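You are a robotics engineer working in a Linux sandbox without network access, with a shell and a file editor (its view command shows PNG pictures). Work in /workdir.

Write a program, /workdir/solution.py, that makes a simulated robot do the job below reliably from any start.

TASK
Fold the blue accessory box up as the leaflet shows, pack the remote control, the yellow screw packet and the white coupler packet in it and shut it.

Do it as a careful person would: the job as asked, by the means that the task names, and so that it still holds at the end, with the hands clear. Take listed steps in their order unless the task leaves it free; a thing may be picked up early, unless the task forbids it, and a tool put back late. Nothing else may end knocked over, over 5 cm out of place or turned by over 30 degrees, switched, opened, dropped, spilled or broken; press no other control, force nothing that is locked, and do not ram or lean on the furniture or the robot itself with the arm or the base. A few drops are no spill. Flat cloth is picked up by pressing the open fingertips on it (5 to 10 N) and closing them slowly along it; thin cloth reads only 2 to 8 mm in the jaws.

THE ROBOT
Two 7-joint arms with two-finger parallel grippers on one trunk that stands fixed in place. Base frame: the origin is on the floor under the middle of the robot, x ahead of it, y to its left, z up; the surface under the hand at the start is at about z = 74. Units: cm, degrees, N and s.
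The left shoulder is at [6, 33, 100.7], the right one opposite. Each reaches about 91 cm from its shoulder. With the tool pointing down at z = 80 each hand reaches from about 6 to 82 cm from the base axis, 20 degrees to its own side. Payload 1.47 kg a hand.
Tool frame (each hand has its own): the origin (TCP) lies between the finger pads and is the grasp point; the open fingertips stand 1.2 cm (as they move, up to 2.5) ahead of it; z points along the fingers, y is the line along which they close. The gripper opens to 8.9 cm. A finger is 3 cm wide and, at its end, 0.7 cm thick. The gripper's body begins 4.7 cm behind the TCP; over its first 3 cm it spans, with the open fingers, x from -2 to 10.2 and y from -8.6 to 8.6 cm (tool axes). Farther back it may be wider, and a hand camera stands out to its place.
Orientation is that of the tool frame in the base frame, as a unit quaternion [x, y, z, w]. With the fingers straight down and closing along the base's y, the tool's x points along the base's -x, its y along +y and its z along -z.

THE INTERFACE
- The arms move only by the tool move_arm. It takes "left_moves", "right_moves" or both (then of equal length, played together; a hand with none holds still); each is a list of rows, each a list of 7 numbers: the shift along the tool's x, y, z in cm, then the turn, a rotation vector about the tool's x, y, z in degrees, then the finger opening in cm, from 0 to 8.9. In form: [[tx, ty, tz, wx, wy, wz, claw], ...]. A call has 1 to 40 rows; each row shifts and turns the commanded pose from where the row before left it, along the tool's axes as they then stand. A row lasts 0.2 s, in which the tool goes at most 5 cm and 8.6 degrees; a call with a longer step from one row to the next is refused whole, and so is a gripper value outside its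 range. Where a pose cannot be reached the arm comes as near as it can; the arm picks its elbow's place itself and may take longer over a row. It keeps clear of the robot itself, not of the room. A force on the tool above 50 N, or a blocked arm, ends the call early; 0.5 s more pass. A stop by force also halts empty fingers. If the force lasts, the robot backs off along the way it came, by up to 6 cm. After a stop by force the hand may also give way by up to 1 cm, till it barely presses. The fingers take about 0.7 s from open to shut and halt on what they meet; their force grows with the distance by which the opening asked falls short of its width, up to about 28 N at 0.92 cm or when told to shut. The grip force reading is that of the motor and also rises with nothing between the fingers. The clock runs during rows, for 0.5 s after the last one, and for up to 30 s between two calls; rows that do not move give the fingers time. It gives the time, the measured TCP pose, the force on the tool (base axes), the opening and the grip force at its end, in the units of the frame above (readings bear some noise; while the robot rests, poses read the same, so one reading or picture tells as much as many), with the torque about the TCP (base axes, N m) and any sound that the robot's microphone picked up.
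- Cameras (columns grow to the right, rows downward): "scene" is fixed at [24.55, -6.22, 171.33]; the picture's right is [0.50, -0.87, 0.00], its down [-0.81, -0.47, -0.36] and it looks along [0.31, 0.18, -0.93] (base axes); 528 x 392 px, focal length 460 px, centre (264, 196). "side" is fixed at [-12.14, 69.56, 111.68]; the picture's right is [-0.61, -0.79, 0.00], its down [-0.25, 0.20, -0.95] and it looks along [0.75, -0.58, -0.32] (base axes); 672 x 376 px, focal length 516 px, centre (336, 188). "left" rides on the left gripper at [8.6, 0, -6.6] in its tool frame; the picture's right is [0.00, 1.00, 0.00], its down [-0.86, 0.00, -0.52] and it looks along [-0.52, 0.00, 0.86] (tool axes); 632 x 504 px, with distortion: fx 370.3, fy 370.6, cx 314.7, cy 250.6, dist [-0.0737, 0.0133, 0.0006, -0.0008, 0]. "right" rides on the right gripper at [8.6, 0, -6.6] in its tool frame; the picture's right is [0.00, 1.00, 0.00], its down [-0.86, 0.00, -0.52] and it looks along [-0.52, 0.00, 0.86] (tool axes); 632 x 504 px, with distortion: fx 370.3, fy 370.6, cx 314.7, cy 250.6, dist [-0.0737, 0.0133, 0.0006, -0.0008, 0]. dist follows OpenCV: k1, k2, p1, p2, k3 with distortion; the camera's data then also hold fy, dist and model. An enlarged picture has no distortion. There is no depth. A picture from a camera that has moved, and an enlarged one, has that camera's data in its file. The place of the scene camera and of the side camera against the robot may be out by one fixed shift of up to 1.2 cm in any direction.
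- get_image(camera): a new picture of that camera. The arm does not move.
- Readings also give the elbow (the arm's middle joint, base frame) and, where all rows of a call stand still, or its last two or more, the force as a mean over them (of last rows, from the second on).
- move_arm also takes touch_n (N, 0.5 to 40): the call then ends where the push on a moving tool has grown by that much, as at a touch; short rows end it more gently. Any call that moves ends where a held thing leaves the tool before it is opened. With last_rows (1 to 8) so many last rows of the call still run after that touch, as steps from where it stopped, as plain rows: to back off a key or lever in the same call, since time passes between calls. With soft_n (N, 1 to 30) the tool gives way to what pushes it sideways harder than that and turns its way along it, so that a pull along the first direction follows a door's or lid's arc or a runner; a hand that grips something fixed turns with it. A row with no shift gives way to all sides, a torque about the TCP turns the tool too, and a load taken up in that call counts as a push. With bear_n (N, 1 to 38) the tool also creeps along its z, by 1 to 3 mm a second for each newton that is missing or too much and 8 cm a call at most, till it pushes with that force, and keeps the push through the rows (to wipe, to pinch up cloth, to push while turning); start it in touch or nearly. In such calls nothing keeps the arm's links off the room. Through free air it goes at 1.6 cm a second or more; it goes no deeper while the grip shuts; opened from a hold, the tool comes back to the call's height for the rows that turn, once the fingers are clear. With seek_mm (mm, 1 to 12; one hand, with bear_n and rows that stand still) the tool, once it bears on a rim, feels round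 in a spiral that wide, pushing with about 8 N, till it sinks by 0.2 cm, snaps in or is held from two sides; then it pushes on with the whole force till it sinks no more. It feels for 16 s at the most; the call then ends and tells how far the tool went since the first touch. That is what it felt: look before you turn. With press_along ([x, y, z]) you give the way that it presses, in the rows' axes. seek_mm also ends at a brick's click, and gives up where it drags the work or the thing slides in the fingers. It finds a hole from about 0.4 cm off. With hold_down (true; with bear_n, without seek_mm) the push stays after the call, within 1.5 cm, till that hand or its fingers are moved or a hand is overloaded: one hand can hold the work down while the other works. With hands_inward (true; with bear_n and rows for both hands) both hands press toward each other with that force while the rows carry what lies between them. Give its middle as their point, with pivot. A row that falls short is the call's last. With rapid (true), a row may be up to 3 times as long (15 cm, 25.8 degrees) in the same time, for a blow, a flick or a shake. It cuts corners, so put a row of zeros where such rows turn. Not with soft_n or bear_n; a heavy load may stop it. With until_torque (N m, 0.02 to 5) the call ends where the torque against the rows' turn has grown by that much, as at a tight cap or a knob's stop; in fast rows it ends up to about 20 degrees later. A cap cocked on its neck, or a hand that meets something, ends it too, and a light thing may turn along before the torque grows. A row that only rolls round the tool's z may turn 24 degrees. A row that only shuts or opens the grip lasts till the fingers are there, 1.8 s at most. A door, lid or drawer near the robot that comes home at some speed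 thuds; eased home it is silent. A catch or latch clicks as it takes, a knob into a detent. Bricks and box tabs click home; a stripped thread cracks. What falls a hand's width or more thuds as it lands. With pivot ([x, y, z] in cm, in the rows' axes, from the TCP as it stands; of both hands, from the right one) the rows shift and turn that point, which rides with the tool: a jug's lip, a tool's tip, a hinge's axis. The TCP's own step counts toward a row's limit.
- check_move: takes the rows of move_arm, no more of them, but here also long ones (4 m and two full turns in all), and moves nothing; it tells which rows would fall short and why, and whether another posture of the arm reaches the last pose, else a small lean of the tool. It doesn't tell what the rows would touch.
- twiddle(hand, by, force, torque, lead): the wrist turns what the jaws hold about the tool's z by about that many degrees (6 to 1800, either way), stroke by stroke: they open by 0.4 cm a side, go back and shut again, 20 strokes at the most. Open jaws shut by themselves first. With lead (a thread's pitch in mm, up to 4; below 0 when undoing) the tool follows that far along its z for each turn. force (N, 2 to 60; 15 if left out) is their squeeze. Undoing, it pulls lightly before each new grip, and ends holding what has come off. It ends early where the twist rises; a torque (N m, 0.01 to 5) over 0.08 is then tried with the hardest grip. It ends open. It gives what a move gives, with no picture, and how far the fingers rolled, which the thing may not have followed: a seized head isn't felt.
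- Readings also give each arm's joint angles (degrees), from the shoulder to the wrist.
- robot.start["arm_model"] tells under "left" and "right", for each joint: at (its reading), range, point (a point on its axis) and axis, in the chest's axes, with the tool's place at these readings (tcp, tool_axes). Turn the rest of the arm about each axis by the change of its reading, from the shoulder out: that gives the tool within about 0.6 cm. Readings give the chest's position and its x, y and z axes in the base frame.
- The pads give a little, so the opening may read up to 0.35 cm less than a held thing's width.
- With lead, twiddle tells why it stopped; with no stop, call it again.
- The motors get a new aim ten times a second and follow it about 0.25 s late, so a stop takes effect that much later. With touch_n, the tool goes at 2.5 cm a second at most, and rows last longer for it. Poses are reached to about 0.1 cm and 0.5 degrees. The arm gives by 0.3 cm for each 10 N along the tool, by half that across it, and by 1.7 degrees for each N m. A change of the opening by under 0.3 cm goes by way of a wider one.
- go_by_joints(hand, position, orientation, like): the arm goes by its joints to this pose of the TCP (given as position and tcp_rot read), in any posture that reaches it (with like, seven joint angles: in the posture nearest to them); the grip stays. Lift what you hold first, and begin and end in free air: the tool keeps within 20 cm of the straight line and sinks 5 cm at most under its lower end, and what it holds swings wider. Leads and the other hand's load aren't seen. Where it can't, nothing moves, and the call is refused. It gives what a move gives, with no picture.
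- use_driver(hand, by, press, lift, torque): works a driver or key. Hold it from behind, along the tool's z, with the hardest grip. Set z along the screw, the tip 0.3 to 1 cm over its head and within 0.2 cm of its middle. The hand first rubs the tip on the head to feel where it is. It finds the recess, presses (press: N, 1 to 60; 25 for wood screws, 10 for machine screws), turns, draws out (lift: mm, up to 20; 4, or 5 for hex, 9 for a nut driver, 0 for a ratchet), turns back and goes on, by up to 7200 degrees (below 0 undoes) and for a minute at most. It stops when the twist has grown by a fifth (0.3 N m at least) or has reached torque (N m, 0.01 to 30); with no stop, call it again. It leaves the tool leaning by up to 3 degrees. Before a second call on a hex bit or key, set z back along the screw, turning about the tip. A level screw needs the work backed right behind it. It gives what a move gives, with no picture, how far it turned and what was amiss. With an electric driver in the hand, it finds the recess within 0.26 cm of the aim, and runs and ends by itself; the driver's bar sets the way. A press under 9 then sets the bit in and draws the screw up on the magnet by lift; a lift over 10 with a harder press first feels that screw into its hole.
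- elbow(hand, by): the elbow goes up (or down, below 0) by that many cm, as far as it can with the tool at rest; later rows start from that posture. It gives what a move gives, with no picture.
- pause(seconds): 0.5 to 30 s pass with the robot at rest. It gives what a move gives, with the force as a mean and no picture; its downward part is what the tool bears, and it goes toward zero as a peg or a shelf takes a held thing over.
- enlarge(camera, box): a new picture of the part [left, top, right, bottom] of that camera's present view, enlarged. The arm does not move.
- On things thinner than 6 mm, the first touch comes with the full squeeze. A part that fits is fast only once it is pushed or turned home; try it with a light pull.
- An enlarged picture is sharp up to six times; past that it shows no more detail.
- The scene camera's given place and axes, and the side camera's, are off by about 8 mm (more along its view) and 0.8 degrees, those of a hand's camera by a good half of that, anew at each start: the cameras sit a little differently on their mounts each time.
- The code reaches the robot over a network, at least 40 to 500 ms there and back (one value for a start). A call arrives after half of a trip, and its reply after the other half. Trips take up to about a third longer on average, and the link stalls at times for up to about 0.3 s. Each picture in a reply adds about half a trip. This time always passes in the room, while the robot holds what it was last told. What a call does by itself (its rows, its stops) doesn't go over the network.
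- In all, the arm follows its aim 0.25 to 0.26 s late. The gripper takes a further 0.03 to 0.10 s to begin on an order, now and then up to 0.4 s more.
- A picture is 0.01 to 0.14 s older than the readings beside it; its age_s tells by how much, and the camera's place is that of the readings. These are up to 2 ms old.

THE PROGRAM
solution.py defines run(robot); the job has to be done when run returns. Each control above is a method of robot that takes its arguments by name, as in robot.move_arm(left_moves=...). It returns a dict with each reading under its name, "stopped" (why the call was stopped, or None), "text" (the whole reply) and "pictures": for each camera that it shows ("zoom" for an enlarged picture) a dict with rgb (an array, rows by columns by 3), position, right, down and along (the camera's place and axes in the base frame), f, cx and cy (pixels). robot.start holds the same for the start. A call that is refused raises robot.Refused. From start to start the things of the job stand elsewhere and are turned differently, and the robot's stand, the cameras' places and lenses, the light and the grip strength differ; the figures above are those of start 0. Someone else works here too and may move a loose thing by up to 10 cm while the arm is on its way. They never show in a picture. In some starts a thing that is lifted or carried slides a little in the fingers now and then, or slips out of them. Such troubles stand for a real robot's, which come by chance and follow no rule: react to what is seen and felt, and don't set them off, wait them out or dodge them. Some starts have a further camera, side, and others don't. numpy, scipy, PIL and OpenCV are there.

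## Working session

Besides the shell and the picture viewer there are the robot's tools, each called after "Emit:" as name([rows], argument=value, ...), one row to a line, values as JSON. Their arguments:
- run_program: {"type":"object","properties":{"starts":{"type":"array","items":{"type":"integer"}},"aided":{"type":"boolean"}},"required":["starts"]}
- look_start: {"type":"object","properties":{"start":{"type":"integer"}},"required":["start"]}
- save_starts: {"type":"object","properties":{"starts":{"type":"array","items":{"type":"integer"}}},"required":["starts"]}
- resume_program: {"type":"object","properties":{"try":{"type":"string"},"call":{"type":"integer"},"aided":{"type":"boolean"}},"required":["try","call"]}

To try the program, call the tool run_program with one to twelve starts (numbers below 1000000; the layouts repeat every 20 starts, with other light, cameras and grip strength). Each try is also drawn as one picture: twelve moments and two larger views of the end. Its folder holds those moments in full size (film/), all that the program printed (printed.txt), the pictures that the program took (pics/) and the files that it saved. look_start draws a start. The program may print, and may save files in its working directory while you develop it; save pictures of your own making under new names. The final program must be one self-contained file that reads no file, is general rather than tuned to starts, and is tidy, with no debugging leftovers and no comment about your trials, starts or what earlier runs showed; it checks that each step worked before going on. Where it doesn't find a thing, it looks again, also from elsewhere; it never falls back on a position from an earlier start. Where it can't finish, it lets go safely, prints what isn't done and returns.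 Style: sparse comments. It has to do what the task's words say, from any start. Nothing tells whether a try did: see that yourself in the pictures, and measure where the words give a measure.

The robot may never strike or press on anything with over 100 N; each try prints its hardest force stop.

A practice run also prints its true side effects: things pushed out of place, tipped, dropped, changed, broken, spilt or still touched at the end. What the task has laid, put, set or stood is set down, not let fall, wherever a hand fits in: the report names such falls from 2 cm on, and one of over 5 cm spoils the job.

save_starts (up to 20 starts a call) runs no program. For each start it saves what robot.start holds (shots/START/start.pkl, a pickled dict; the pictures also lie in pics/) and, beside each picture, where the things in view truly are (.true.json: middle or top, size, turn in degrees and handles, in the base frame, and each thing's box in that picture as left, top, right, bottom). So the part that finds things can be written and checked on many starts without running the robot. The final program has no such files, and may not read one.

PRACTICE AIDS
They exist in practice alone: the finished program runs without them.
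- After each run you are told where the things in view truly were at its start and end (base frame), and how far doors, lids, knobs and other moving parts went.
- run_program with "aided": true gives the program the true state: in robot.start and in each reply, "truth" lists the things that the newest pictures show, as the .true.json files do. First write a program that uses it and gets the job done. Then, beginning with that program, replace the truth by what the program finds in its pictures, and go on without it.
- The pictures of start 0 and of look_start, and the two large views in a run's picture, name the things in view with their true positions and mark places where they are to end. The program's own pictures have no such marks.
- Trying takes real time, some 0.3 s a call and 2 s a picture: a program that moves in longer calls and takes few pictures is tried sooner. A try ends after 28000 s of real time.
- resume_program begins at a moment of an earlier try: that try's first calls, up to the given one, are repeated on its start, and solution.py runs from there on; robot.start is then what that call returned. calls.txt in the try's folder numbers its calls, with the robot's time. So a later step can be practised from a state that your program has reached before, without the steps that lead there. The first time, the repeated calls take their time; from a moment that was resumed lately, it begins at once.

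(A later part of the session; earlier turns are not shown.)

```bash
cd /workdir && ls && cat tools/build.sh && wc -l p0.py p1.py p2.py p3.py main.py dev.py solution.py && cat solution.py && cat dev.py
```

```text
__pycache__
dev.py
lib.py
main.py
p0.py
p1.py
p2.py
p3.py
pics
runs
shots
sight.py
solution.py
start0
tools
cd /workdir; cat p0.py p1.py p2.py p3.py > main.py
    85 p0.py
   305 p1.py
   135 p2.py
   731 p3.py
  1256 main.py
   114 dev.py
     5 solution.py
  2631 total
import sys,os; sys.path.insert(0,'/workdir')
from dev import *
def run(robot):
    j=Dry(robot) if os.environ.get('FAKE') else Dev(robot)
    guarded(j,j.work)
import sys, cv2, pickle, os, time, glob, json; sys.path.insert(0,'/workdir')
from main import *
import main
np.set_printoptions(precision=2, suppress=True, linewidth=200)
KEY={'fw':'front','bw':'back','l':'lid','tf':'flap'}
for c,h in(('l','left'),('r','right')): KEY.update({c+'fe':h+' front ear',c+'be':h+' back ear',c+'lw':h+' wing',c+'ow':h+' outer',c+'wt':h+' rim',c+'iw':h+' inner'})
def key(n): return ''.join(w[0] for w in n[19:].split())
import builtins
LINES=[]
def print(*a):
    LINES.append(' '.join(map(str,a)))
class Spy:
    def __init__(s,r): s.r=r; s.start=r.start; s.n=0; s.log=[('start',{},{a:b for a,b in r.start.items() if a not in('pictures','truth')})]; s.Refused=r.Refused; s.tr={}; s.pics=[]; s.t0=time.time()
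    def __getattr__(s,k):
        f=getattr(s.r,k)
        def g(**kw):
            s.n+=1; o=f(**kw)
            if k not in('get_image','enlarge'):
                s.log.append((k,kw,{a:b for a,b in o.items() if a not in('pictures','truth')},s.n,{(key(t['name']) if 'now' in t else t['name'][:3]):(t['now'] if 'now' in t else [*t['centre'],t['yaw']+90,t['tilt']]) for t in o.get('truth') or [] if 'now' in t or 'centre' in t and t['name'][:3] in('blu','yel','whi','rem')})); s.tr={}
                e=[l for l in o['text'].split('\n') if not l.startswith(('stops so far','t:','left_','right_','chest','left joints','right joints'))]
                if e and 'changed by as much' not in e[0]: print('   >>',s.n,' '.join(e).replace('out of reach, approached as far as the arm can','short').replace('; the commanded pose is now the measured one','').replace('the arm would','')[:150])
            else:
                p=dict(next(iter(o['pictures'].values()))); p['rgb']=cv2.imencode('.png',p['rgb'])[1]; s.pics.append((kw['camera'],p))
            s.tr.update({t['name']:t for t in o.get('truth') or []})
            return o
        return g
class Dev(Job):
    peep=False; fix=False; quiet=('landed',)
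    def __init__(s,robot,n0=0):
        r=Spy(robot); r.n=n0; s.rec=[]; s.mem={}
        if 'scene' not in robot.start.get('pictures',{}): r.start=dict(robot.start,pictures=robot.get_image(camera='scene')['pictures'])
        super().__init__(r)
    def work(s): s.survey(); s.build(); s.pack(); s.close()
    drops={}
    def pack(s):
        y0=s.rec[0]['state'][:2]
        s.drop=next((dict(d) for k,d in s.drops.items() if np.linalg.norm(y0-k)<0.8),{}); super().pack()
    def fetch(s,name):
        v=s.drop.pop(name[:3],None)
        if v is None: return super().fetch(name)
        q=pose([-2.2 if v<-10 else -0.6,v,13],0,(-25,0),s.gap[-1]); s.go({-1:s.route(q)},holding=True); s.go({-1:moved(q,gap=7)},rest=4); print('TEST DROP',name,v); return False
    def true(s):
        T=s.robot.tr; b=T.get('blue accessory box'); A={KEY[key(n)]:t['now'] for n,t in T.items() if 'now' in t and n.startswith('blue')}
        return (np.r_[b['centre'][:2],b['yaw']+90] if b else None),A
    def look(s,*a,**k):
        s.prior=s.seen.state.copy(); s.robot.pics=s.robot.pics[-1:] if k.get('views') else []
        return super().look(*a,**k)
    def note(s,tag,h=None,extra=None):
        o=f'[{s.robot.n}] {tag}:'; S=s.seen; inv={v:k for k,v in KEY.items()}
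        if extra is None:
            for k in ([h] if h else HAND): o+=f' {HAND[k][0]}{s.at(k,True)[:3].round(1)} F{s.force(k).round()} g{s.opening(k):.2f}'+(f" {s.last[HAND[k]+'_finger_force']:.0f}N" if s.opening(k)>.1 else '')
            if s.peep and (s.peep is True or tag in s.peep): s.robot.get_image(camera='scene')
            P,A=s.true(); ch={k:v for k,v in A.items() if abs(v-s.mem.get(k,0))>(0.9 if k in('front','back') else 2.5)}; s.mem.update(ch)
            o+=' '+' '.join(f'{inv[k]}={v:.0f}' for k,v in ch.items())
            if P is not None and abs(P-S.state[:3]).max()>0.6: o+=f' box{(P-S.state[:3]).round(1)}'
            if tag not in s.quiet: print(o)
            return
        P,A=s.true(); T=dict(s.robot.tr)
        s.rec.append(dict(tag=tag,n=s.robot.n,pics=s.robot.pics,truth=T,prior=getattr(s,'prior',None),state=S.state.copy(),offsets=S.offsets.copy(),extra=extra,goods=dict(s.goods),
                          p=dict(s.p),R=dict(s.R),gap=dict(s.gap))); s.robot.pics=[]
        if tag in('look','survey'):
            o+=f' {S.state[:3].round(1)} sh{np.round(S.shares,1)}'
            if P is not None:
                e=S.state[:3]-P; o+=f' e{e.round(2)}'
                if abs(e[:2]).max()>0.6 or abs(e[2])>2: o+=' OFF'
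            for k in S.card.names[1:]:
                if k in A and (k in extra or abs(A[k]-S[k])>(2 if k in('front','back') else 5)) or k in extra: o+=f' {inv[k]}={S[k]:.1f}/{A.get(k,np.nan):.0f}'
                if k in A and abs(A[k]-S[k])>(4 if k in('front','back') else 9): o+='!'
            s.mem.update(A)
        else:
            for name,place,*_ in ([(n,s.goods.get(n)) for n in extra] if tag=='goods' else [extra]):
                t=T.get(name); o+=f' {name[:3]}'
                if place is None: o+=' NONE'
                elif tag in('held','stowed'): o+=f' {s.local(place[:3]).round(2)} az{place[3]-S.state[2]:.0f}'
                if t:
                    g=np.r_[t['centre'][:2],t['foot_top_z'][0],t['yaw']+90]
                    if place is None: o+=str(g)
                    else:
                        e=place-g; e[3]=(e[3]+90)%180-90; o+=f' e{e.round(1)}'
                        if abs(e[:3]).max()>(2 if tag=='goods' else 0.7) or abs(e[3])>8: o+=' OFF'
                    if t['tilt']: o+=f" tilt{t['tilt']}"
        print(o)
    def save(s):
        pickle.dump(s.robot.log,open('log.pkl','wb')); pickle.dump(s.rec,open('rec.pkl','wb')); print('t',s.last['t'],'real',round(time.time()-s.robot.t0))
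    def restore(s,run,n):
        r=[x for x in pickle.load(open(glob.glob(f'/workdir/runs/{run}*/rec.pkl')[0],'rb')) if x['n']<=n][-1]
        s.seen.state,s.seen.offsets,s.goods=r['state'],r['offsets'],r['goods']; s.adopt()
        L=[x for x in pickle.load(open(glob.glob(f'/workdir/runs/{run}*/log.pkl')[0],'rb'))[1:] if x[3]<=n]
        for k in HAND:
            g=[x[1][HAND[k]+'_moves'][-1][6] for x in L if HAND[k]+'_moves' in x[1]]
            if g: s.gap[k]=g[-1]
class Dry(Job):
    def __init__(s,robot):
        super().__init__(robot); s.T=robot.things
        def find(view,name,near,radius,floors):
            t=s.T[name]
            return np.r_[t['centre'][:2],75,t['yaw']+90] if radius>10 else np.r_[near[:2],floors[0],s.seen.state[2]]
        b=s.T['blue accessory box']
        def search(v): s.seen.state[:3]=*b['centre'][:2],b['yaw']+90; return True
        s.slid=lambda *a:0; s.holds=lambda w:True; s.seen.find=find; s.seen.search=search; s.seen.fit=lambda *a,**k:1
    def work(s): s.survey(); s.build(); s.pack(); s.close()
    def view(s,c): return None
    def close_up(s,p): return None
    def look(s,*a,**k): s.seen.set(k.get('guesses',[{}])[0]); return 0
    def opening(s,k):
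        g=super().opening(k); return 0.2 if g<0.05 else g+1 if sys._getframe(1).f_code.co_name=='holds' else g
    def note(s,tag,*a): s.clicks+=tag=='pressed'
    def land(s,k): pass
    def hold_down(s,*a,**k): super().hold_down(*a,**k); return True
def guarded(j,f):
    try: f()
    except GiveUp as e: print('GIVEUP',e); isinstance(j,Dry) and builtins.print('GIVEUP',e,file=sys.stderr); j.withdraw()
    finally:
        if hasattr(j,'save'): j.save(); open('dbg.txt','w').write('\n'.join(LINES)+'\n'); builtins.print('\n'.join(LINES[-2:]))
```

```bash
cd /workdir && cat p3.py | head -520
```

```text
class Job(Arms):
    def __init__(self, robot):
        super().__init__(robot)
        self.seen, self.goods, self.locked = Tracker(), {}, []
        self.scene = View('scene', robot.start['pictures']['scene'])

    def note(self, *a): pass

    def view(self, camera):
        return View(camera, self.robot.get_image(camera=camera)['pictures'][camera])

    def close_up(self, points):
        px = self.scene.project(points, self.seen.offset(self.scene))[0]
        box = np.clip([px.min(0) - 14, px.max(0) + 14], [[0, 0], [40, 40]], [self.scene.size - 40, self.scene.size])
        return View('scene', self.robot.enlarge(camera='scene', box=[int(x) for x in box.ravel()])['pictures']['zoom'])

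    def adopt(self):
        self.origin, self.axes = np.array([*self.seen.state[:2], TABLE]), rot(Z, self.seen.state[2])

    def look(self, *hands, check=(), guesses=({},), views=()):
        """Fits the box to new pictures. The panels to check may stand at any angle; of the guesses, the best is taken."""
        seen, before = self.seen, self.seen.state.copy()
        views = [*views, self.close_up(seen.card.points(before)), *[self.view(HAND[s]) for s in hands]]
        spread = np.r_[1.5, 1.5, 3, np.where(before[3:], 8, 2)]
        spread[[seen.index(panel) for panel in self.locked]] = 0
        fits = []
        for afresh in (False, True):
            for guess in guesses:
                seen.state = before.copy()
                seen.set(guess)
                if not afresh or seen.search(views[-1]):
                    fits.append((seen.fit(views, spread, 2 if afresh or guess else 1.5), seen.state))
            if afresh or max(share for share, _ in fits) > 0.45:
                break
            views.append(self.view('scene'))
        seen.state = max((state for _, state in fits), key=lambda state: seen.share(views, state))
        for panel in check:
            seen.sweep(views, panel)
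        if check:
            seen.fit(views, spread, 0.6)
        self.adopt()
        self.note('look', views, [*check, *guesses[0]])
        return np.linalg.norm(seen.state[:2] - before[:2])

    def survey(self):
        """Finds the flat blank and calibrates the cameras on it."""
        for s in (1, -1, 1):
            with suppress(self.robot.Refused):
                self.home(s)
        spread = np.r_[3, 3, 5, np.zeros(len(self.seen.card.names))]
        for attempt in range(3):
            self.seen.state[:2] = 42, 16
            scene = self.view('scene')
            if not self.seen.search(scene):
                self.free({s: moved(self.at(s), du=-5, dv=6 * s) for s in HAND})
                continue
            self.seen.fit([scene], spread, 2.5)
            self.adopt()
            views = [self.close_up(self.seen.card.points(self.seen.state))]
            for s, target in ((1, (6, 7, 0)), (-1, (-2, -11, 0))):
                for az in (450, 270):
                    self.free({s: peek(np.array(target), mirror(az, s), (0, 0), 32)}, step=4.5)
                    views.append(self.view(HAND[s]))
                self.park(s)
            share = self.seen.fit(views, spread, 3, calibrate=True)
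            self.adopt()
            self.note('survey', views, ())
            if share > 0.6:
                return
        raise GiveUp('the flat box was not found')

    def spot_goods(self, names):
        view = self.close_up(np.array([[x, y, TABLE] for x in (35, 88) for y in (-34, 22)]))
        for name in names:
            self.goods.pop(name, None)
            place = self.seen.find(view, name, (62, -6), 36, [TABLE + 1])
            if place is not None:
                self.goods[name] = place
        self.note('goods', [view], names)

    def pry(self, s, edge, inward, radius, az, lean, force, top):
        """Bends a flat panel up by the friction of the shut fingers on its edge, and lets it spring back."""
        def corner(a, deep, z=0.0):
            p = np.array([*edge, z]) + radius * inward + (radius - deep) * (sin(a) * Z - cos(a) * inward)
            return pose(p + 1.1 * sin(np.hypot(*lean)) * Z, az, lean, 0, inward, FINGER)

        start = corner(0, -0.7, 0.45)
        self.free({s: [moved(start, z=max(8, self.at(s)[2])), moved(start, z=3), start]})
        self.bear(s, 4, -Z, rows=8)
        z, deep = self.at(s)[2] + 0.03 - corner(0, 0)[2], 0.1
        # The blank may lie so near the table's edge that the fingers find nothing under them.
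        if z < -0.2:
            z = 0.0
            self.go({s: [corner(0, -0.8, 0.3), corner(0, -0.1, 0.3), corner(0, 0, z)]}, step=0.3)
        self.note('table', s)
        for _ in range(4):
            deep += 0.3
            self.go({s: corner(0, deep, z)}, step=0.3, rest=2)
            push = -self.force(s) @ inward - 0.4 * self.force(s)[2]
            if push > 2.5:
                break
        deep += (force - push) / STIFF
        path, a = [corner(0, deep, z + 0.1)], 0
        while a < top:
            a += np.degrees(np.interp(radius * sin(a), [0, 1, 2], [0.25, 0.4, 0.6]) / radius)
            path.append(corner(a, deep, z + 0.1))
        self.go({s: path})
        self.note('pried', s)
        self.free({s: [corner(0.8 * top, deep), corner(0.6 * top, -0.3), corner(0.4 * top, -1.5)]}, step=1)

    def front_wall(self):
        v, side = -7, -15
        hinge = np.array([-HALF_U, v, 0.15])

        def under(a, out=0.0):
            q = pose(hinge + rot(Y, a) @ [-FRONT_H - out, 0, -0.15], 90, (-10, side), 0, X, RIB)
            return drawn_back(q, np.interp(a, [20, 60], [-1.5, -2]))

        def push(a, r=5.5):
            return pose(hinge + rot(Y, a) @ [-r, 0, -0.15], 90, (-12, side), 0, X, FINGER)

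        for force in (12, 13, 15, 17):
            self.free({-1: pose([-15, v, 12], 90, (0, side)), 1: pose([3.5, v + 4, 14], 360, gap=8)}, step=4.5)
            self.look()
            if self.hold_down(1, 4.0, v + 4, 360, 8, brace=(-6, 0)) and self.look(-1) < 1:
                if self.seen['front'] < 14:
                    self.pry(-1, (-HALF_U - FRONT_H, v), X, FRONT_H, 90, (0, side), force, 50)
                    self.seen['front'] = 21
                    self.look(-1, check=['front'])
                if self.seen['front'] > 14:
                    a = min(self.seen['front'], 45)
                    path = [under(a, 1), under(a)] + [under(b, -0.3) for b in np.linspace(a, 62, 4)[1:]]
                    self.go({-1: path}, step=0.7)
                    self.go({-1: [push(a) for a in (80, 92, 105, 118)]}, step=1, rest=2)
                    self.note('front over', -1)
                    self.free({-1: [push(a) for a in (105, 90, 70, 55)] + [moved(push(55), du=-1, dv=-4, z=14)]})
                    self.seen['front'] = 65
            self.lift_off(1)
            self.look(-1, check=['front'])
            if self.seen['front'] > 50:
                return
            self.lift_off(-1)
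        raise GiveUp('the front wall did not come up')

    def pinches(self, s):
        return 0.08 < self.opening(s) < 0.6

    def pinch_front(self, s):
        """Takes hold of the front wall and stands it upright, unless the hand has it already."""
        for _ in range(5):
            if self.pinches(s):
                return
            if self.seen['lid'] > 25:
                break
            if self.at(s)[2] < 9:
                self.let_go(s)
                self.park(s)
                self.look(check=['front'])
            q = pose([-HALF_U, s * 3, 3.4], 180 + 270 * s)
            wide = moved(q, du=-np.interp(self.seen['front'], [65, 90], [1.8, 1]), gap=7.5)
            self.free({s: [moved(wide, z=max(12, self.at(s)[2])), moved(wide, z=11)]})
            if self.look(s) < 1 and self.go({s: wide}, touch_n=12):
                self.go({s: [moved(q, du=-0.4, gap=2.5), q]}, step=0.5, rest=3)
                self.note('pinched', s)
                if self.pinches(s):
                    self.seen['front'] = 90
                    return self.land(s)
        raise GiveUp('the front wall could not be gripped')

    def land(self, s):
        """Stands the held box on the table, wherever it now sits in the fingers."""
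        q = self.at(s)
        self.go({s: moved(q, z=self.at(s, True)[2] + 0.3)}, rest=2)
        self.go({s: moved(q, dz=-2)}, step=0.15, touch_n=13)
        self.go({s: moved(q, z=self.at(s, True)[2] - 0.1)}, rest=1)
        self.note('landed', s)

    def carry(self, s, x, y, yaw):
        q, shift = self.at(s), self.local([x, y, TABLE])
        goal = moved(turned(q, np.zeros(3), Z, yaw - self.seen.state[2]), *shift)
        self.go({s: [moved(q, dz=0.3), moved(goal, dz=0.3), goal]}, step=2, turn=4)
        self.seen.state[:3] = x, y, yaw
        self.adopt()
        self.land(s)

    def bring(self, x, y, yaw):
        for _ in range(3):
            self.pinch_front(1)
            self.carry(1, x, y, yaw)
            if self.pinches(1):
                return
        raise GiveUp('the box could not be moved')

    def tilt_front(self, s, *angles, **options):
        grip = self.at(s)
        z = tool_axes(grip[3], grip[4:6])[:, 2]
        self.go({s: [turned(grip, np.array([-HALF_U, 0, 0.15]), Y, a - 90 - np.degrees(np.arctan2(-z[0], -z[2]))) for a in angles]}, **options)
        self.seen['front'] = angles[-1]

    def back_wall(self):
        """With the back wall held flat, the floor is swung up and over it by the front wall."""
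        front, back = np.array([-HALF_U, 0, 0.15]), np.array([HALF_U, 0, 0.15])
        beside = pose([11, -18, 15], 0, (4, -22))

        def swung(a, tilt=None):
            q = turned(grip, front, Y, np.interp(a, [70, 135], [0, 22]) if tilt is None else tilt)
            return moved(q, *(back + rot(Y, a) @ (front - back) - front))

        for _ in range(3):
            self.pinch_front(1)
            grip, rest = self.at(1), self.seen['back']
            if rest > 10:
                self.go({1: [swung(a) for a in np.linspace(0, rest + 12, 7)]}, step=1.5)
            self.free({-1: beside}, step=4.5)
            if not self.hold_down(-1, 12.4, -6.5, 0, 0, beside[4:6], 20):
                raise GiveUp('the back wall could not be held down')
            self.go({1: [swung(a) for a in (*range(10, 91, 10), 97) if a > rest + 12 or rest <= 10]}, step=1.2)
            # Friction on the table has to hold the crease in place once the other hand has left.
            for _ in range(4):
                self.bear(1, 16, -Z, moved(self.at(1), dv=np.clip(self.force(1)[1] / STIFF, -0.5, 0.5)), hold_down=True)
                self.note('back 97', 1)
                if self.force(1)[2] > 13 and abs(self.force(1)[1]) < 2.5:
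                    break
            sag = self.at(1) - swung(97)
            q = self.at(-1)
            self.free({-1: [moved(q, z=4), moved(q, du=3, dv=-10, z=15), moved(beside, 2, -14, 3)]})
            self.note('back free', 1)
            self.bear(1, 13, -Z, swung(102) + sag, rows=0, step=0.6)
            self.bear(1, 9, -Z, [swung(a) + sag for a in (107, 112)], rows=0, step=0.6)
            self.note('back 112', 1)
            rise = max(0, sag[2])
            self.go({1: [moved(swung(a), dz=rise) for a in (120, 128, 136)]}, step=0.8, rest=20)
            self.note('back over', 1)
            # On the way back the floor hangs free and is swung ahead, so that it lands on its underside.
            for way in (((124, 15), (112, 6), (100, -6), (88, -16)), ((75, -20), (60, -16), (45, -8), (30, 0), (15, 0), (0, 0))):
                self.free({1: [moved(swung(a, tilt), dz=rise + 1.2 * sin(a)) for a, tilt in way]}, step=2)
            self.land(1)
            self.seen['back'] = 60
            self.look(1, -1, check=['back'])
            if self.seen['back'] > 55:
                self.pinch_front(1)
                self.tilt_front(1, 105, 120, 135, turn=5, rest=15)
                self.tilt_front(1, 120, 105, 90)
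                return
        raise GiveUp('the back wall did not come up')

    def workplace(self, start):
        """Where both hands reach round the box, with its right side clear of the goods' board."""
        y, x = max(14, start[1] - 7), 43
        for name, (gx, gy, _, az) in self.goods.items():
            if gy < y:
                x = min(x, gx - 8.2 * abs(cos(az)) - 3.3 * abs(sin(az)) - 7.3)
        return max(x, start[0] - 8, 40), y, 0

    def walls(self, start):
        self.front_wall()
        self.park(-1)
        near = self.origin - self.axes[:, 0] * np.clip(self.origin[0] - 41, 0, 6.5)
        near -= self.axes[:, 1] * np.clip(np.linalg.norm((near + self.axes @ [12.4, -6.5, 0])[:2] - SHOULDER) - 71, 0, 4)
        if np.linalg.norm(near - self.origin) > 1:
            self.bring(*near[:2], self.seen.state[2])
        self.back_wall()
        self.park(-1)
        self.bring(*self.workplace(start))

    def ear(self, s, wall):
        """Pushes an ear in past square. The back wall is not held, and rises and sinks with the push."""
        back = wall > 0

        def push(a, off=0.0):
            stand = 65 if off and back else np.interp(a, [0, 45, 90, 150], [83, 88, 83, 65]) if back else 90
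            up, inward = np.array([wall * cos(stand), 0, sin(stand)]), np.array([-wall * sin(stand), 0, cos(stand)])
            az = mirror(375 if back else 360, s)
            lean = (np.interp(a, [0, 15, 45], [0, -8, -15]), s * 52) if back else (-12 * (a > 40), 25 * s)
            x, y, _ = tool_axes(az, lean).T
            out = s * Y * sin(a) - inward * cos(a)
            p = [wall * HALF_U, s * 9.5, 0.15] + (np.interp(a, [0, 70], [3.4, 2.2]) + 1.8 * off * back) * up
            p += np.interp(a, [30, 70], [4.4, 4]) * (s * Y * cos(a) + inward * sin(a))
            return pose(p + out * (off + 0.15 + 1.5 * abs(x @ out) + FINGER * abs(y @ out)), az, lean)

        self.free({s: [drawn_back(push(0, 1), 15), push(0, 1)]})
        self.go({s: [push(a) for a in (*range(0, 151, 15), 162)]}, step=1.2, rest=8)
        self.note('ear over', s)
        self.free({s: [push(a) for a in (130, 110, 90, 70)] + [drawn_back(push(70), 12)]}, step=2)
        self.seen[HAND[s] + (' back ear' if back else ' front ear')] = 88

    def nudge_back(self, s):
        """Lifts the back wall by the lid; it stays as far up as its crease lets it."""
        def behind(a, v=11.5):
            p = [HALF_U, s * v, 0.15] + 12.5 * (X * cos(a) + Z * sin(a)) + 1.7 * (X * sin(a) - Z * cos(a))
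            return pose(p, mirror(360, s), (8, 50 * s))
        self.free({s: [behind(60, 21), behind(48, 21), behind(48)]})
        self.go({s: [behind(a) for a in (60, 70, 80, 88, 94)]}, step=1.5, rest=6)
        self.free({s: [behind(84), behind(72), behind(62), behind(62, 22)]}, step=1)
        self.note('nudge off', s)
        self.seen['back'] = 72

    def inspect(self, s, *check, **options):
        self.free({s: peek(np.array([-1, 9 * s, 4]), mirror(450, s), (0, 12 * s), 24, 0)}, step=4.5)
        self.look(s, -s, check=check, **options)

    def ears(self, s):
        names = HAND[s] + ' front ear', HAND[s] + ' back ear'
        for _ in range(3):
            self.pinch_front(-s)
            if self.seen[names[0]] < 75:
                self.ear(s, -1)
            if self.seen[names[1]] < 75:
                self.nudge_back(s)
                self.ear(s, 1)
            self.land(-s)
            self.nudge_back(s)
            self.inspect(s, *names)
            if min(self.seen[name] for name in names) > 75:
                return self.park(s)
        raise GiveUp(f'the {HAND[s]} ears did not stay in')

    def pinch_ears(self):
        """Pinches the tips of both right ears and draws them down to the floor, which stands both walls up."""
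        corner = (rot(Y, 90 - self.seen['back']) @ [-5.63, 0, 0.43])[2] + 0.15
        grip = pose([0.5, -9.55, corner], 180)
        self.free({-1: [moved(grip, z=14, gap=3.5), moved(grip, gap=3.5)]}, step=4.5)
        self.go({-1: grip}, rest=6)
        self.note('ears pinched', -1)
        for force, rock in ((26, 0), (33, 0), (37, 4), (38, 6), (38, 6)):
            q = self.at(-1)
            if q[2] > 0.6:
                # Under load the arm gives way inwards, which would twist the ears in the fingers.
                q = moved(q, dv=np.clip(grip[1] - q[1] - 0.025 * (force - self.force(-1)[2]), -0.7, 0.3))
                path = [turned(q, q[:3] + 0.8 * Z, Y, a) for a in (0, rock, -rock, 0)]
                self.bear(-1, force, [-0.15, 0, -1], path, rows=5, step=0.15, turn=2)
                self.note('drag')
        self.reach_height(-1, max(self.at(-1)[2], 0.3) + 0.45)
        self.go({-1: moved(self.at(-1), dv=np.clip(grip[1] - self.at(-1)[1], -1, 1))}, step=0.3)
        self.tilt_front(1, 87.5)
        self.note('eased')
        self.let_go(1, 4)
        self.seen.set({'front': 87, 'back': 87})
        self.inspect(1, 'front', 'back')

    def hands_off(self, s):
        self.let_go(s, 4)
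        self.park(s)
        self.park(-s)
        self.look(check=['front', 'back'])

    def stand_walls(self):
        self.hands_off(1)
        self.ears(1)
        for _ in range(4):
            self.hands_off(-1)
            self.ears(-1)
            self.pinch_ears()
            if all(82 < self.seen[wall] < 92 for wall in ('front', 'back')):
                return self.at(-1)
        raise GiveUp('the front and back walls could not be stood upright')

    def side(self, s, grip):
        """Raises the side wall, rolls its inner half over the ears and squeezes the tabs home."""
        roll, pivot = 15, np.array([0, -s * 10, 0])
        crease = np.array([0, s * HALF_V, 0.15])

        def finger(w, z, lean, gap=0.0, out=0.0, u=-2.3, forward=12):
            q = pose([u, s * (HALF_V + w), z + 1.5 * sin(forward)], mirror(360, s), (-forward, 0), gap, -s * Y, gap / 2 + out)
            return turned(q, np.array([0, s * (HALF_V + w), z]), -s * X, lean)

        def hook(r, a, lean, out=0.0):
            tip = pivot + rot(s * X, r) @ (crease - pivot) + (15.2 + out) * (s * Y * cos(a) + Z * sin(a))
            return finger(s * tip[1] - HALF_V - 3.2 * sin(lean), tip[2] - 3.2 * cos(lean), lean, 0, RIB, forward=12 * (1 - r / roll))

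        def holder(r):
            return turned(grip, pivot, s * X, r)

        def squeeze(gap, z=1.05):
            return finger(0.15 - gap, z, 0, gap)

        self.free({-s: [holder(roll / 2), holder(roll)], s: moved(hook(roll, 6, 50, 5), z=20)})
        self.free({s: [hook(roll, 6, 50, 4), hook(roll, 6, 50)]})
        self.note('rolled')
        plan = [(roll, 24, 50), (11, 33, 48), (7, 43, 44), (3, 53, 38), (0, 62, 32)]
        self.go({-s: [holder(r) for r, _, _ in plan], s: [hook(*p) for p in plan]}, step=1.5)
        self.note('side 60')
        self.go({s: [finger(2.5, 12, 30, 0, FINGER), finger(0, 12.6, 30, 2, FINGER), finger(-2.6, 11.7, 30, 5, FINGER),
                     finger(-4, 9.8, 26, 7, FINGER / 2), finger(-4.2, 8, 20, 7)]}, step=0.6)
        self.go({s: [finger(-4.3, 6.8, 14, 5.6), finger(-4.2, 5.2, 6, 4.6)]}, step=0.3)
        self.note('roll 120', s)
        self.clicks = 0
        self.go({s: [squeeze(3.6, 3.6), squeeze(3.5, 2), squeeze(3.3)]}, step=0.25, rest=2)
        for _ in range(3):
            self.go({s: [squeeze(2), squeeze(0.85)]}, step=0.25, rest=3)
            self.note('squeezed', s)
            if not self.clicks:
                self.go({s: moved(squeeze(0.85), dz=-0.9)}, step=0.15, rest=3, touch_n=30)
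                self.note('pressed', s)
            self.free({s: moved(self.at(s), z=1.8, gap=0)})
            grip = self.at(s)
            if not self.clicks:
                self.go({s: moved(grip, gap=3)}, rest=4)
                self.note('relaxed', s)
            if self.clicks:
                self.go({s: grip}, rest=3)
                for panel, angle in {'outer': 90, 'rim': 83, 'inner': 97, 'front ear': 90, 'back ear': 90}.items():
                    self.locked.append(f'{HAND[s]} {panel}')
                    self.seen[self.locked[-1]] = angle
                return grip
        raise GiveUp(f'the {HAND[s]} wall did not lock')

    def berth(self, names):
        """How far left the box has to stand to leave the right hand room over these goods."""
        return max([0] + [y + 23 for x, y, _, _ in map(self.goods.get, set(names) & set(self.goods)) if x < self.origin[0] + 26])

    def build(self):
        start = self.seen.state[:3].copy()
        self.spot_goods(GOODS)
        self.walls(start)
        grip = self.stand_walls()
        self.park(1)
        self.side(1, grip)
        self.let_go(-1, 3)
        self.park(-1)
        self.carry(1, self.origin[0], min(27, max(self.origin[1], start[1] + 1.5, self.berth(GOODS))), 0)
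        self.side(-1, self.at(1))
        self.let_go(-1, 3)
        self.park(-1)
        self.let_go(1, 3)
        self.park(1)
        self.look(check=['back'])

    def shift_box(self, y):
        self.bring(self.origin[0], y, 0)
        self.let_go(1)
        self.park(1)
        self.look()

    def inside(self, point):
        return (abs(self.local(point[:3])[:2]) < [HALF_U, HALF_V]).all()

    def grip_for(self, name):
        centre, width = self.local(self.goods[name][:3]), GOODS[name][1]
        az = (self.goods[name][3] - self.seen.state[2] + 50) % 180 - 50
        away = (centre - self.local([*SHOULDER, TABLE]))[:2]
        along, across = np.array([cos(az), sin(az)]), np.array([-sin(az), cos(az)])
        bank = np.clip(2.2 * (np.linalg.norm(away - 12 * along) - 67), 0, 15) * np.sign(away @ across)
        room = 2
        if self.inside(self.goods[name]):
            centre[0], bank, room = min(centre[0], 0.4), 0, 1.2
        hold = (0.7 if 'remote' in name else 0.35) + 1.5 * sin(25)
        return pose(centre + (hold + width / 2 * sin(abs(bank))) * Z, az, -25 * along - bank * across, width + room), hold

    def route(self, goal):
        """The right hand's way to a place, round the lid's wing if that stands between."""
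        ends = [moved(self.at(-1), z=14), moved(goal, z=14)]
        via = [moved(q, dv=min(0, -26 - q[1])) if q[0] > 4 else pose([-3, -26, 14], 0, (-25, 0), q[6]) for q in ends]
        return ends[:1] + via * int((ends[0][0] > 4) != (goal[0] > 4)) + ends[1:] + [goal]

    def search_for(self, name):
        self.park(-1)
        self.spot_goods([name])
        for spot in ((60, 2), (60, -20), (42, -8), (74, -10)):
            if name not in self.goods:
                self.free({-1: peek(self.local([*spot, TABLE]), 0, (-20, 0), 34)}, step=4.5)
                place = self.seen.find(self.view('right'), name, spot, 18, [TABLE + 1, TABLE])
                self.goods.update({} if place is None else {name: place})
        if name not in self.goods:
            raise GiveUp(f'the {name} was not found')

    def pick(self, name):
        """Returns the height of the fingertips over the gripped thing's underside, and which way round it lies."""
        width = GOODS[name][1]
        for _ in range(4):
            if name not in self.goods:
                self.search_for(name)
            if min(self.berth([name]), 37) > self.origin[1] + 2 and not self.inside(self.goods[name]):
                self.park(-1)
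                self.shift_box(min(self.berth([name]), 37))
            self.free({-1: self.route(moved(self.grip_for(name)[0], z=10.5, gap=8.9))}, step=4.5)
            view, before = self.view('right'), self.goods.pop(name)
            place = self.seen.find(view, name, before, 13, sorted({before[2], TABLE + 1, TABLE})[::-1])
            self.note('found', [view], (name, place))
            if place is not None:
                self.goods[name] = place
            if place is not None and np.linalg.norm((place - before)[:2]) < 2.5:
                grip, hold = self.grip_for(name)
                self.free({-1: moved(grip, z=9)})
                early = 0 if self.go({-1: [moved(grip, dz=2.5), grip]}, step=0.5, touch_n=12) else self.at(-1)[2] + 0.15 - grip[2]
                if early < 0.9:
                    grip = moved(grip, dz=early)
                    self.go({-1: moved(grip, gap=width - 1)}, rest=3)
                    self.note('gripped', -1)
                    if self.holds(width):
                        return hold + early, 180 * round((place[3] - self.seen.state[2] - grip[3]) / 180)
                    self.free({-1: grip})
        return None

    def slid(self, view, name, hold, flip):
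        """How far along the box's depth the held thing's middle lies from the fingertips."""
        tip, az = self.at(-1)[:3] - hold * Z, self.seen.state[2] + flip
        starts = [self.origin + self.axes @ (tip + du * X) for du in np.arange(-3, 3.1, 1.2)]
        floors = starts[0][2] + np.array([-0.3, 0.1])
        place = np.array(max(self.seen.settle(view, name, *p, az, floors, 0.6, 3) for p in starts)[1:])
        self.note('held', [view], (name, place, starts[0]))
        return self.local(place[:3])[0] - tip[0]

    def fetch(self, name):
        """Carries the held thing over the box, which is first brought back into reach if it was moved aside."""
        over, back = pose([-0.65, 0, 13], 0, (-25, 0), self.gap[-1]), self.origin[1] - 27
        if back > 1 and self.go({-1: self.route(moved(over, dv=-26 - back))}, holding=True):
            self.shift_box(27)
        return self.go({-1: self.route(over)}, holding=True)

    def lower(self, name, s):
        """Takes one of the goods down to the box's floor, along its depth and close to the back wall."""
        width, held = GOODS[name][1], self.pick(name)
        if not (held and self.fetch(name)):
            return False
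        spot = pose([0.35 if s else 0.6, 2.4 * s, CARD + held[0]], 0, (-25, 0), width - 1)
        for attempt in range(4):
            if not (self.holds(width) and self.go({-1: moved(spot, du=-0.5, z=10.5)}, holding=True)):
                return False
            view = self.view('right')
```

```bash
cd /workdir && sed -n 520,740p p3.py
```

```text
            view = self.view('right')
            self.look(views=[view])
            goal = moved(spot, du=np.clip(-self.slid(view, name, *held), -3, 1.5) + 0.3 * attempt)
            self.go({-1: moved(goal, z=10)}, holding=True)
            self.go({-1: [moved(goal, dz=0.5), moved(goal, du=0.3 * (s == 0), dz=0.3), moved(goal, du=0.3 * (s == 0), dz=-0.4)]},
                    step=0.4, touch_n=6, holding=True)
            self.note('down', -1)
            if self.at(-1)[2] < spot[2] + 3.8:
                return self.holds(width)
        raise GiveUp(f'the {name} does not go into the box')

    def release(self, name, s):
        """Packets on the floor are pushed aside to make room in the middle."""
        width, q = GOODS[name][1], self.at(-1)
        loose = moved(q, dz=0.1, gap=width + 0.6)
        self.free({-1: [loose, moved(loose, dz=2.7)]}, step=1)
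        if s and q[2] < 2.6:
            start = pose([0.35, q[1] - s * (width / 2 + FINGER + 0.6), 1.4], 0, (-25, 0))
            end = pose([0.35, s * (7.7 - width - FINGER), 1.4], 0, (-25, 0))
            self.free({-1: moved(start, z=4)}, step=1.5)
            if self.go({-1: start}, step=0.5, touch_n=6):
                self.free({-1: [end, moved(end, dv=-0.5 * s)]}, step=1.5)

    def holds(self, width):
        return abs(self.opening(-1) - width) < 0.6

    def packed(self, name):
        """Looks for one of the goods in the box."""
        self.free({-1: self.route(pose([-3, -2, 13], 0, (-25, 0), 8.9))})
        view = self.view('right')
        place = self.seen.find(view, name, self.origin, 9, [TABLE + CARD, TABLE + CARD + 1.6])
        self.note('stowed', [view], (name, place))
        self.goods.pop(name, None)
        if place is not None and self.inside(place):
            self.goods[name] = place
        return name in self.goods

    def pack(self):
        self.spot_goods(GOODS)
        for name, s in zip(GOODS, (1, -1, 0)):
            for attempt in range(5):
                if self.lower(name, s):
                    self.release(name, s)
                    break
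                # What has slipped into the box is laid down anew if the fingers fit round it.
                if self.packed(name):
                    grip = self.grip_for(name)[0]
                    if attempt > 1 or abs(grip[1]) > 3.3 or abs(grip[3]) > 20:
                        break
            else:
                raise GiveUp(f'the {name} did not get into the box')
            self.park(-1)

    def lid_hinge(self, stand):
        return np.array([HALF_U + BACK_H * cos(stand), 0, 0.15 + BACK_H * sin(stand)])

    def flap(self, s, stand):
        up = X * cos(stand) + Z * sin(stand)
        crease = self.lid_hinge(stand) + LID * up
        grip = turned(pose(crease + [0, s * 4.5, 4.2], 180 + 270 * s, (0, s * 63)), crease, Y, 90 - stand)
        rest = max(0, self.seen['flap'])
        start = turned(grip, crease, -Y, rest)
        self.free({s: [drawn_back(start, 14, 6), moved(start, gap=6)]})
        self.go({s: start}, rest=3)
        self.note('flap held', s)
        self.go({s: [turned(grip, crease, -Y, a) for a in range(10, 111, 10) if a > rest]}, rest=2)
        self.go({s: [turned(grip, crease, -Y, a) for a in range(100, 59, -10)]})
        self.free({s: [moved(self.at(s), gap=3), drawn_back(self.at(s), 14, 3)]})
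        self.seen['flap'] = 57

    def wing(self, s, stand):
        """Pushes a wing round and squeezes it towards the lid, so far that it springs back to square."""
        crease = self.lid_hinge(stand) + 7 * (X * cos(stand) + Z * sin(stand)) + s * 8.7 * Y
        az, lean = 180 + 90 * s, (0, s * 65)
        x = tool_axes(az, lean)[:, 0]

        def push(a, room=None, off=0.0):
            out = X * cos(a) + s * Y * sin(a)
            p = crease + 4.3 * (s * Y * cos(a) - X * sin(a)) + (0.15 + off) * out
            p += (FINGER * max(0, cos(a)) * X + 1.5 * abs(x[1]) * s * Y)
            gap = 0 if room is None else crease[0] + 0.15 + room - p[0]
            return pose(p + gap / 2 * X, az, lean, gap)

        first = np.clip(self.seen[HAND[s] + ' wing'] - 15, 0, 60)
        self.free({s: [drawn_back(push(first, off=2), 10), push(first, off=2)]})
        self.go({s: [push(a) for a in np.linspace(first, 90, 7)]}, step=1.2)
        self.go({s: [push(90, 1.2), push(105, 1.2), push(120, 1), push(135, 0.5), push(150, 0), push(165, 0)]}, step=0.7, rest=5)
        self.note('wing over', s)
        self.free({s: [push(135, 0.5), push(110, 1.2), push(90, 1.2), drawn_back(push(90, 1.2), 10)]}, step=2)
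        self.seen[HAND[s] + ' wing'] = 88

    def shut(self, s, stand, bend):
        """One finger takes the lid down, the other curls the flap in behind the front wall."""
        hinge = self.lid_hinge(stand) + s * 2 * Y

        def ray(a):
            return Z * cos(a) - X * sin(a)

        def claw(tilt, bend, d, room=0.0):
            lean, corner = 0.35 * max(tilt, 0), hinge + LID * ray(tilt)
            front = corner + d * ray(tilt + bend) + 0.15 * ray(tilt + bend - 90)
            back = corner + 0.15 * ray(tilt - 90)
            back = back + ray(tilt) * ((front - back) @ ray(lean)) / cos(tilt - lean) + room * X
            return pose((front + back) / 2, 180 + 90 * s, (-lean, 0), np.linalg.norm(back - front))

        def press(tilt, lean, gap=7.5):
            return pose(hinge + 6.9 * ray(tilt) + 0.15 * ray(tilt - 90), 180 + 90 * s, (-lean, 0), gap, X, gap / 2)

        stop = pose([HALF_U + 1.75, -7 * s, 5.6], mirror(360, -s), (8, -40 * s))
        self.free({-s: [moved(stop, du=2, dv=-16 * s, z=20), moved(stop, du=2, dv=-10 * s, z=10), moved(stop, du=2), stop]})
        self.note('backed', -s)
        tilt = min(self.seen['lid'] + 1.6 * (self.seen['back'] - stand) - 0.8, 46)
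        start = claw(tilt, 100, 4.3, 1.5)
        self.free({s: [moved(start, dv=12 * s, dz=11), moved(start, dz=11), moved(start, dz=6)]})
        caught = self.go({s: [start, claw(tilt, 112, 4.8, 1), claw(tilt, 112, 5.3)]}, step=1, rest=1) and self.last[HAND[s] + '_finger_force'] < 6
        self.note('caught', s)
        if caught:
            for tilts in ((5, 13, 20, 26, 32, 38, 44), (50, 55), (59, 62), (66, 72)):
                path = [claw(a, np.interp(a, [20, 45, 62, 72], [112, bend, bend, 110]), np.interp(a, [58, 70], [5.3, 3.8])) for a in tilts if a > tilt]
                self.go({s: path or self.at(s)}, step=0.8)
                self.note('lid', s)
            for p in (press(71, 8, 5.9), press(72, 8), press(78, 16), press(84, 24), press(90, 24)):
                self.go({s: p}, step=0.6, rest=1)
                self.note('lid down', s)
        loose = moved(self.at(s), du=-0.3 * caught, dz=2, gap=7.5)
        self.free({s: [loose, moved(loose, du=-0.5, z=max(20, loose[2] + 7))], -s: [moved(stop, du=1.5), moved(stop, du=2, dv=-10 * s, z=14)]})

    def press_lid(self, s):
        """Presses the tucked lid level with the rims and feels whether it stays there."""
        spot = pose([-3.8, 0, 7.45], mirror(360, s))
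        self.free({s: [moved(self.at(s), z=16), moved(spot, z=16), moved(spot, z=11)]})
        for _ in range(4):
            self.go({s: moved(spot, dz=0.4)}, step=0.2, rest=2, touch_n=3)
            self.note('lid felt', s)
            if self.at(s, True)[2] < 8 and self.force(s)[2] < 2:
                break
            self.go({s: spot}, step=0.2, rest=2, touch_n=22)
            self.reach_height(s, spot[2], 25)
            self.note('lid pressed', s)
            self.free({s: moved(spot, z=10)})
        else:
            raise GiveUp('the lid does not stay down')
        self.park(s)

    def crease_lid(self):
        """Folds the flap and the wings, while the other hand steadies the box by its front wall."""
        for _ in range(3):
            for s in (-1, 1):
                flap, wing = s < 0 and self.seen['flap'] < 48, self.seen[HAND[s] + ' wing'] < 84
                if flap or wing:
                    self.pinch_front(-s)
                    if self.origin[1] > 16.5 and s < 0:
                        self.bring(self.origin[0], 15, -2)
                    if flap:
                        self.flap(s, self.seen['back'] - 1)
                    if wing:
                        self.wing(s, self.seen['back'] - 1)
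                    self.park(s)
                    self.let_go(-s)
                    self.park(-s)
                    self.inspect(s, 'flap', HAND[s] + ' wing')
                    self.park(s)
            if self.seen['flap'] > 48 and min(self.seen['left wing'], self.seen['right wing']) > 84:
                return
        raise GiveUp('the flap and the wings did not stay folded')

    def close(self):
        self.look()
        for _ in range(3):
            self.crease_lid()
            self.shut(-1, 90, 120)
            self.park(-1)
            self.park(1)
            self.inspect(-1, guesses=[{'lid': a, 'flap': 96} for a in (82, 68)] + [{'lid': a, 'flap': 64} for a in (0, 15, 30, 45, 60)])
            if self.seen['lid'] > 60 and self.seen['flap'] > 84:
                break
            self.park(-1)
        else:
            raise GiveUp('the lid did not shut')
        self.press_lid(-1)
        self.seen.set({'lid': 87, 'flap': 92, 'left wing': 89, 'right wing': 89})
        self.look(check=['left wing', 'right wing'])
        if min(self.seen[panel] for panel in ('lid', 'left wing', 'right wing')) < 45:
            raise GiveUp('the lid or one of its wings stayed out')

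    def withdraw(self):
        """Puts down what the hands hold and takes them clear."""
        for s in HAND:
            with suppress(self.robot.Refused):
                self.sync(s)
                q = self.at(s)
                if self.opening(s) > max(self.gap[s] + 0.5, 3):
                    if q[2] > 9:
                        self.go({s: [moved(q, z=14), pose([-3, -26, 14], 0, (-25, 0), q[6])]}, holding=True)
                    self.go({s: moved(self.at(s), z=0.5)}, step=0.5, touch_n=6, holding=True)
                q = moved(self.at(s), gap=max(self.opening(s) + 1, 3) if self.opening(s) > 0.08 else 0)
                q[6] = min(q[6], 8.9)
                self.free({s: [q, drawn_back(q, 12)]}, step=1.5)
                self.park(s)


def run(robot):
    job = Job(robot)
    steps = [('finding the box', job.survey), ('folding the box', job.build), ('packing the goods', job.pack), ('shutting the lid', job.close)]
    for i, (_, step) in enumerate(steps):
        try:
            step()
        except (GiveUp, robot.Refused) as trouble:
            job.withdraw()
            print(f'Stopped: {trouble}. Not done: {", ".join(name for name, _ in steps[i:])}.')
            return
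    print('The box is folded, packed and shut.')
```

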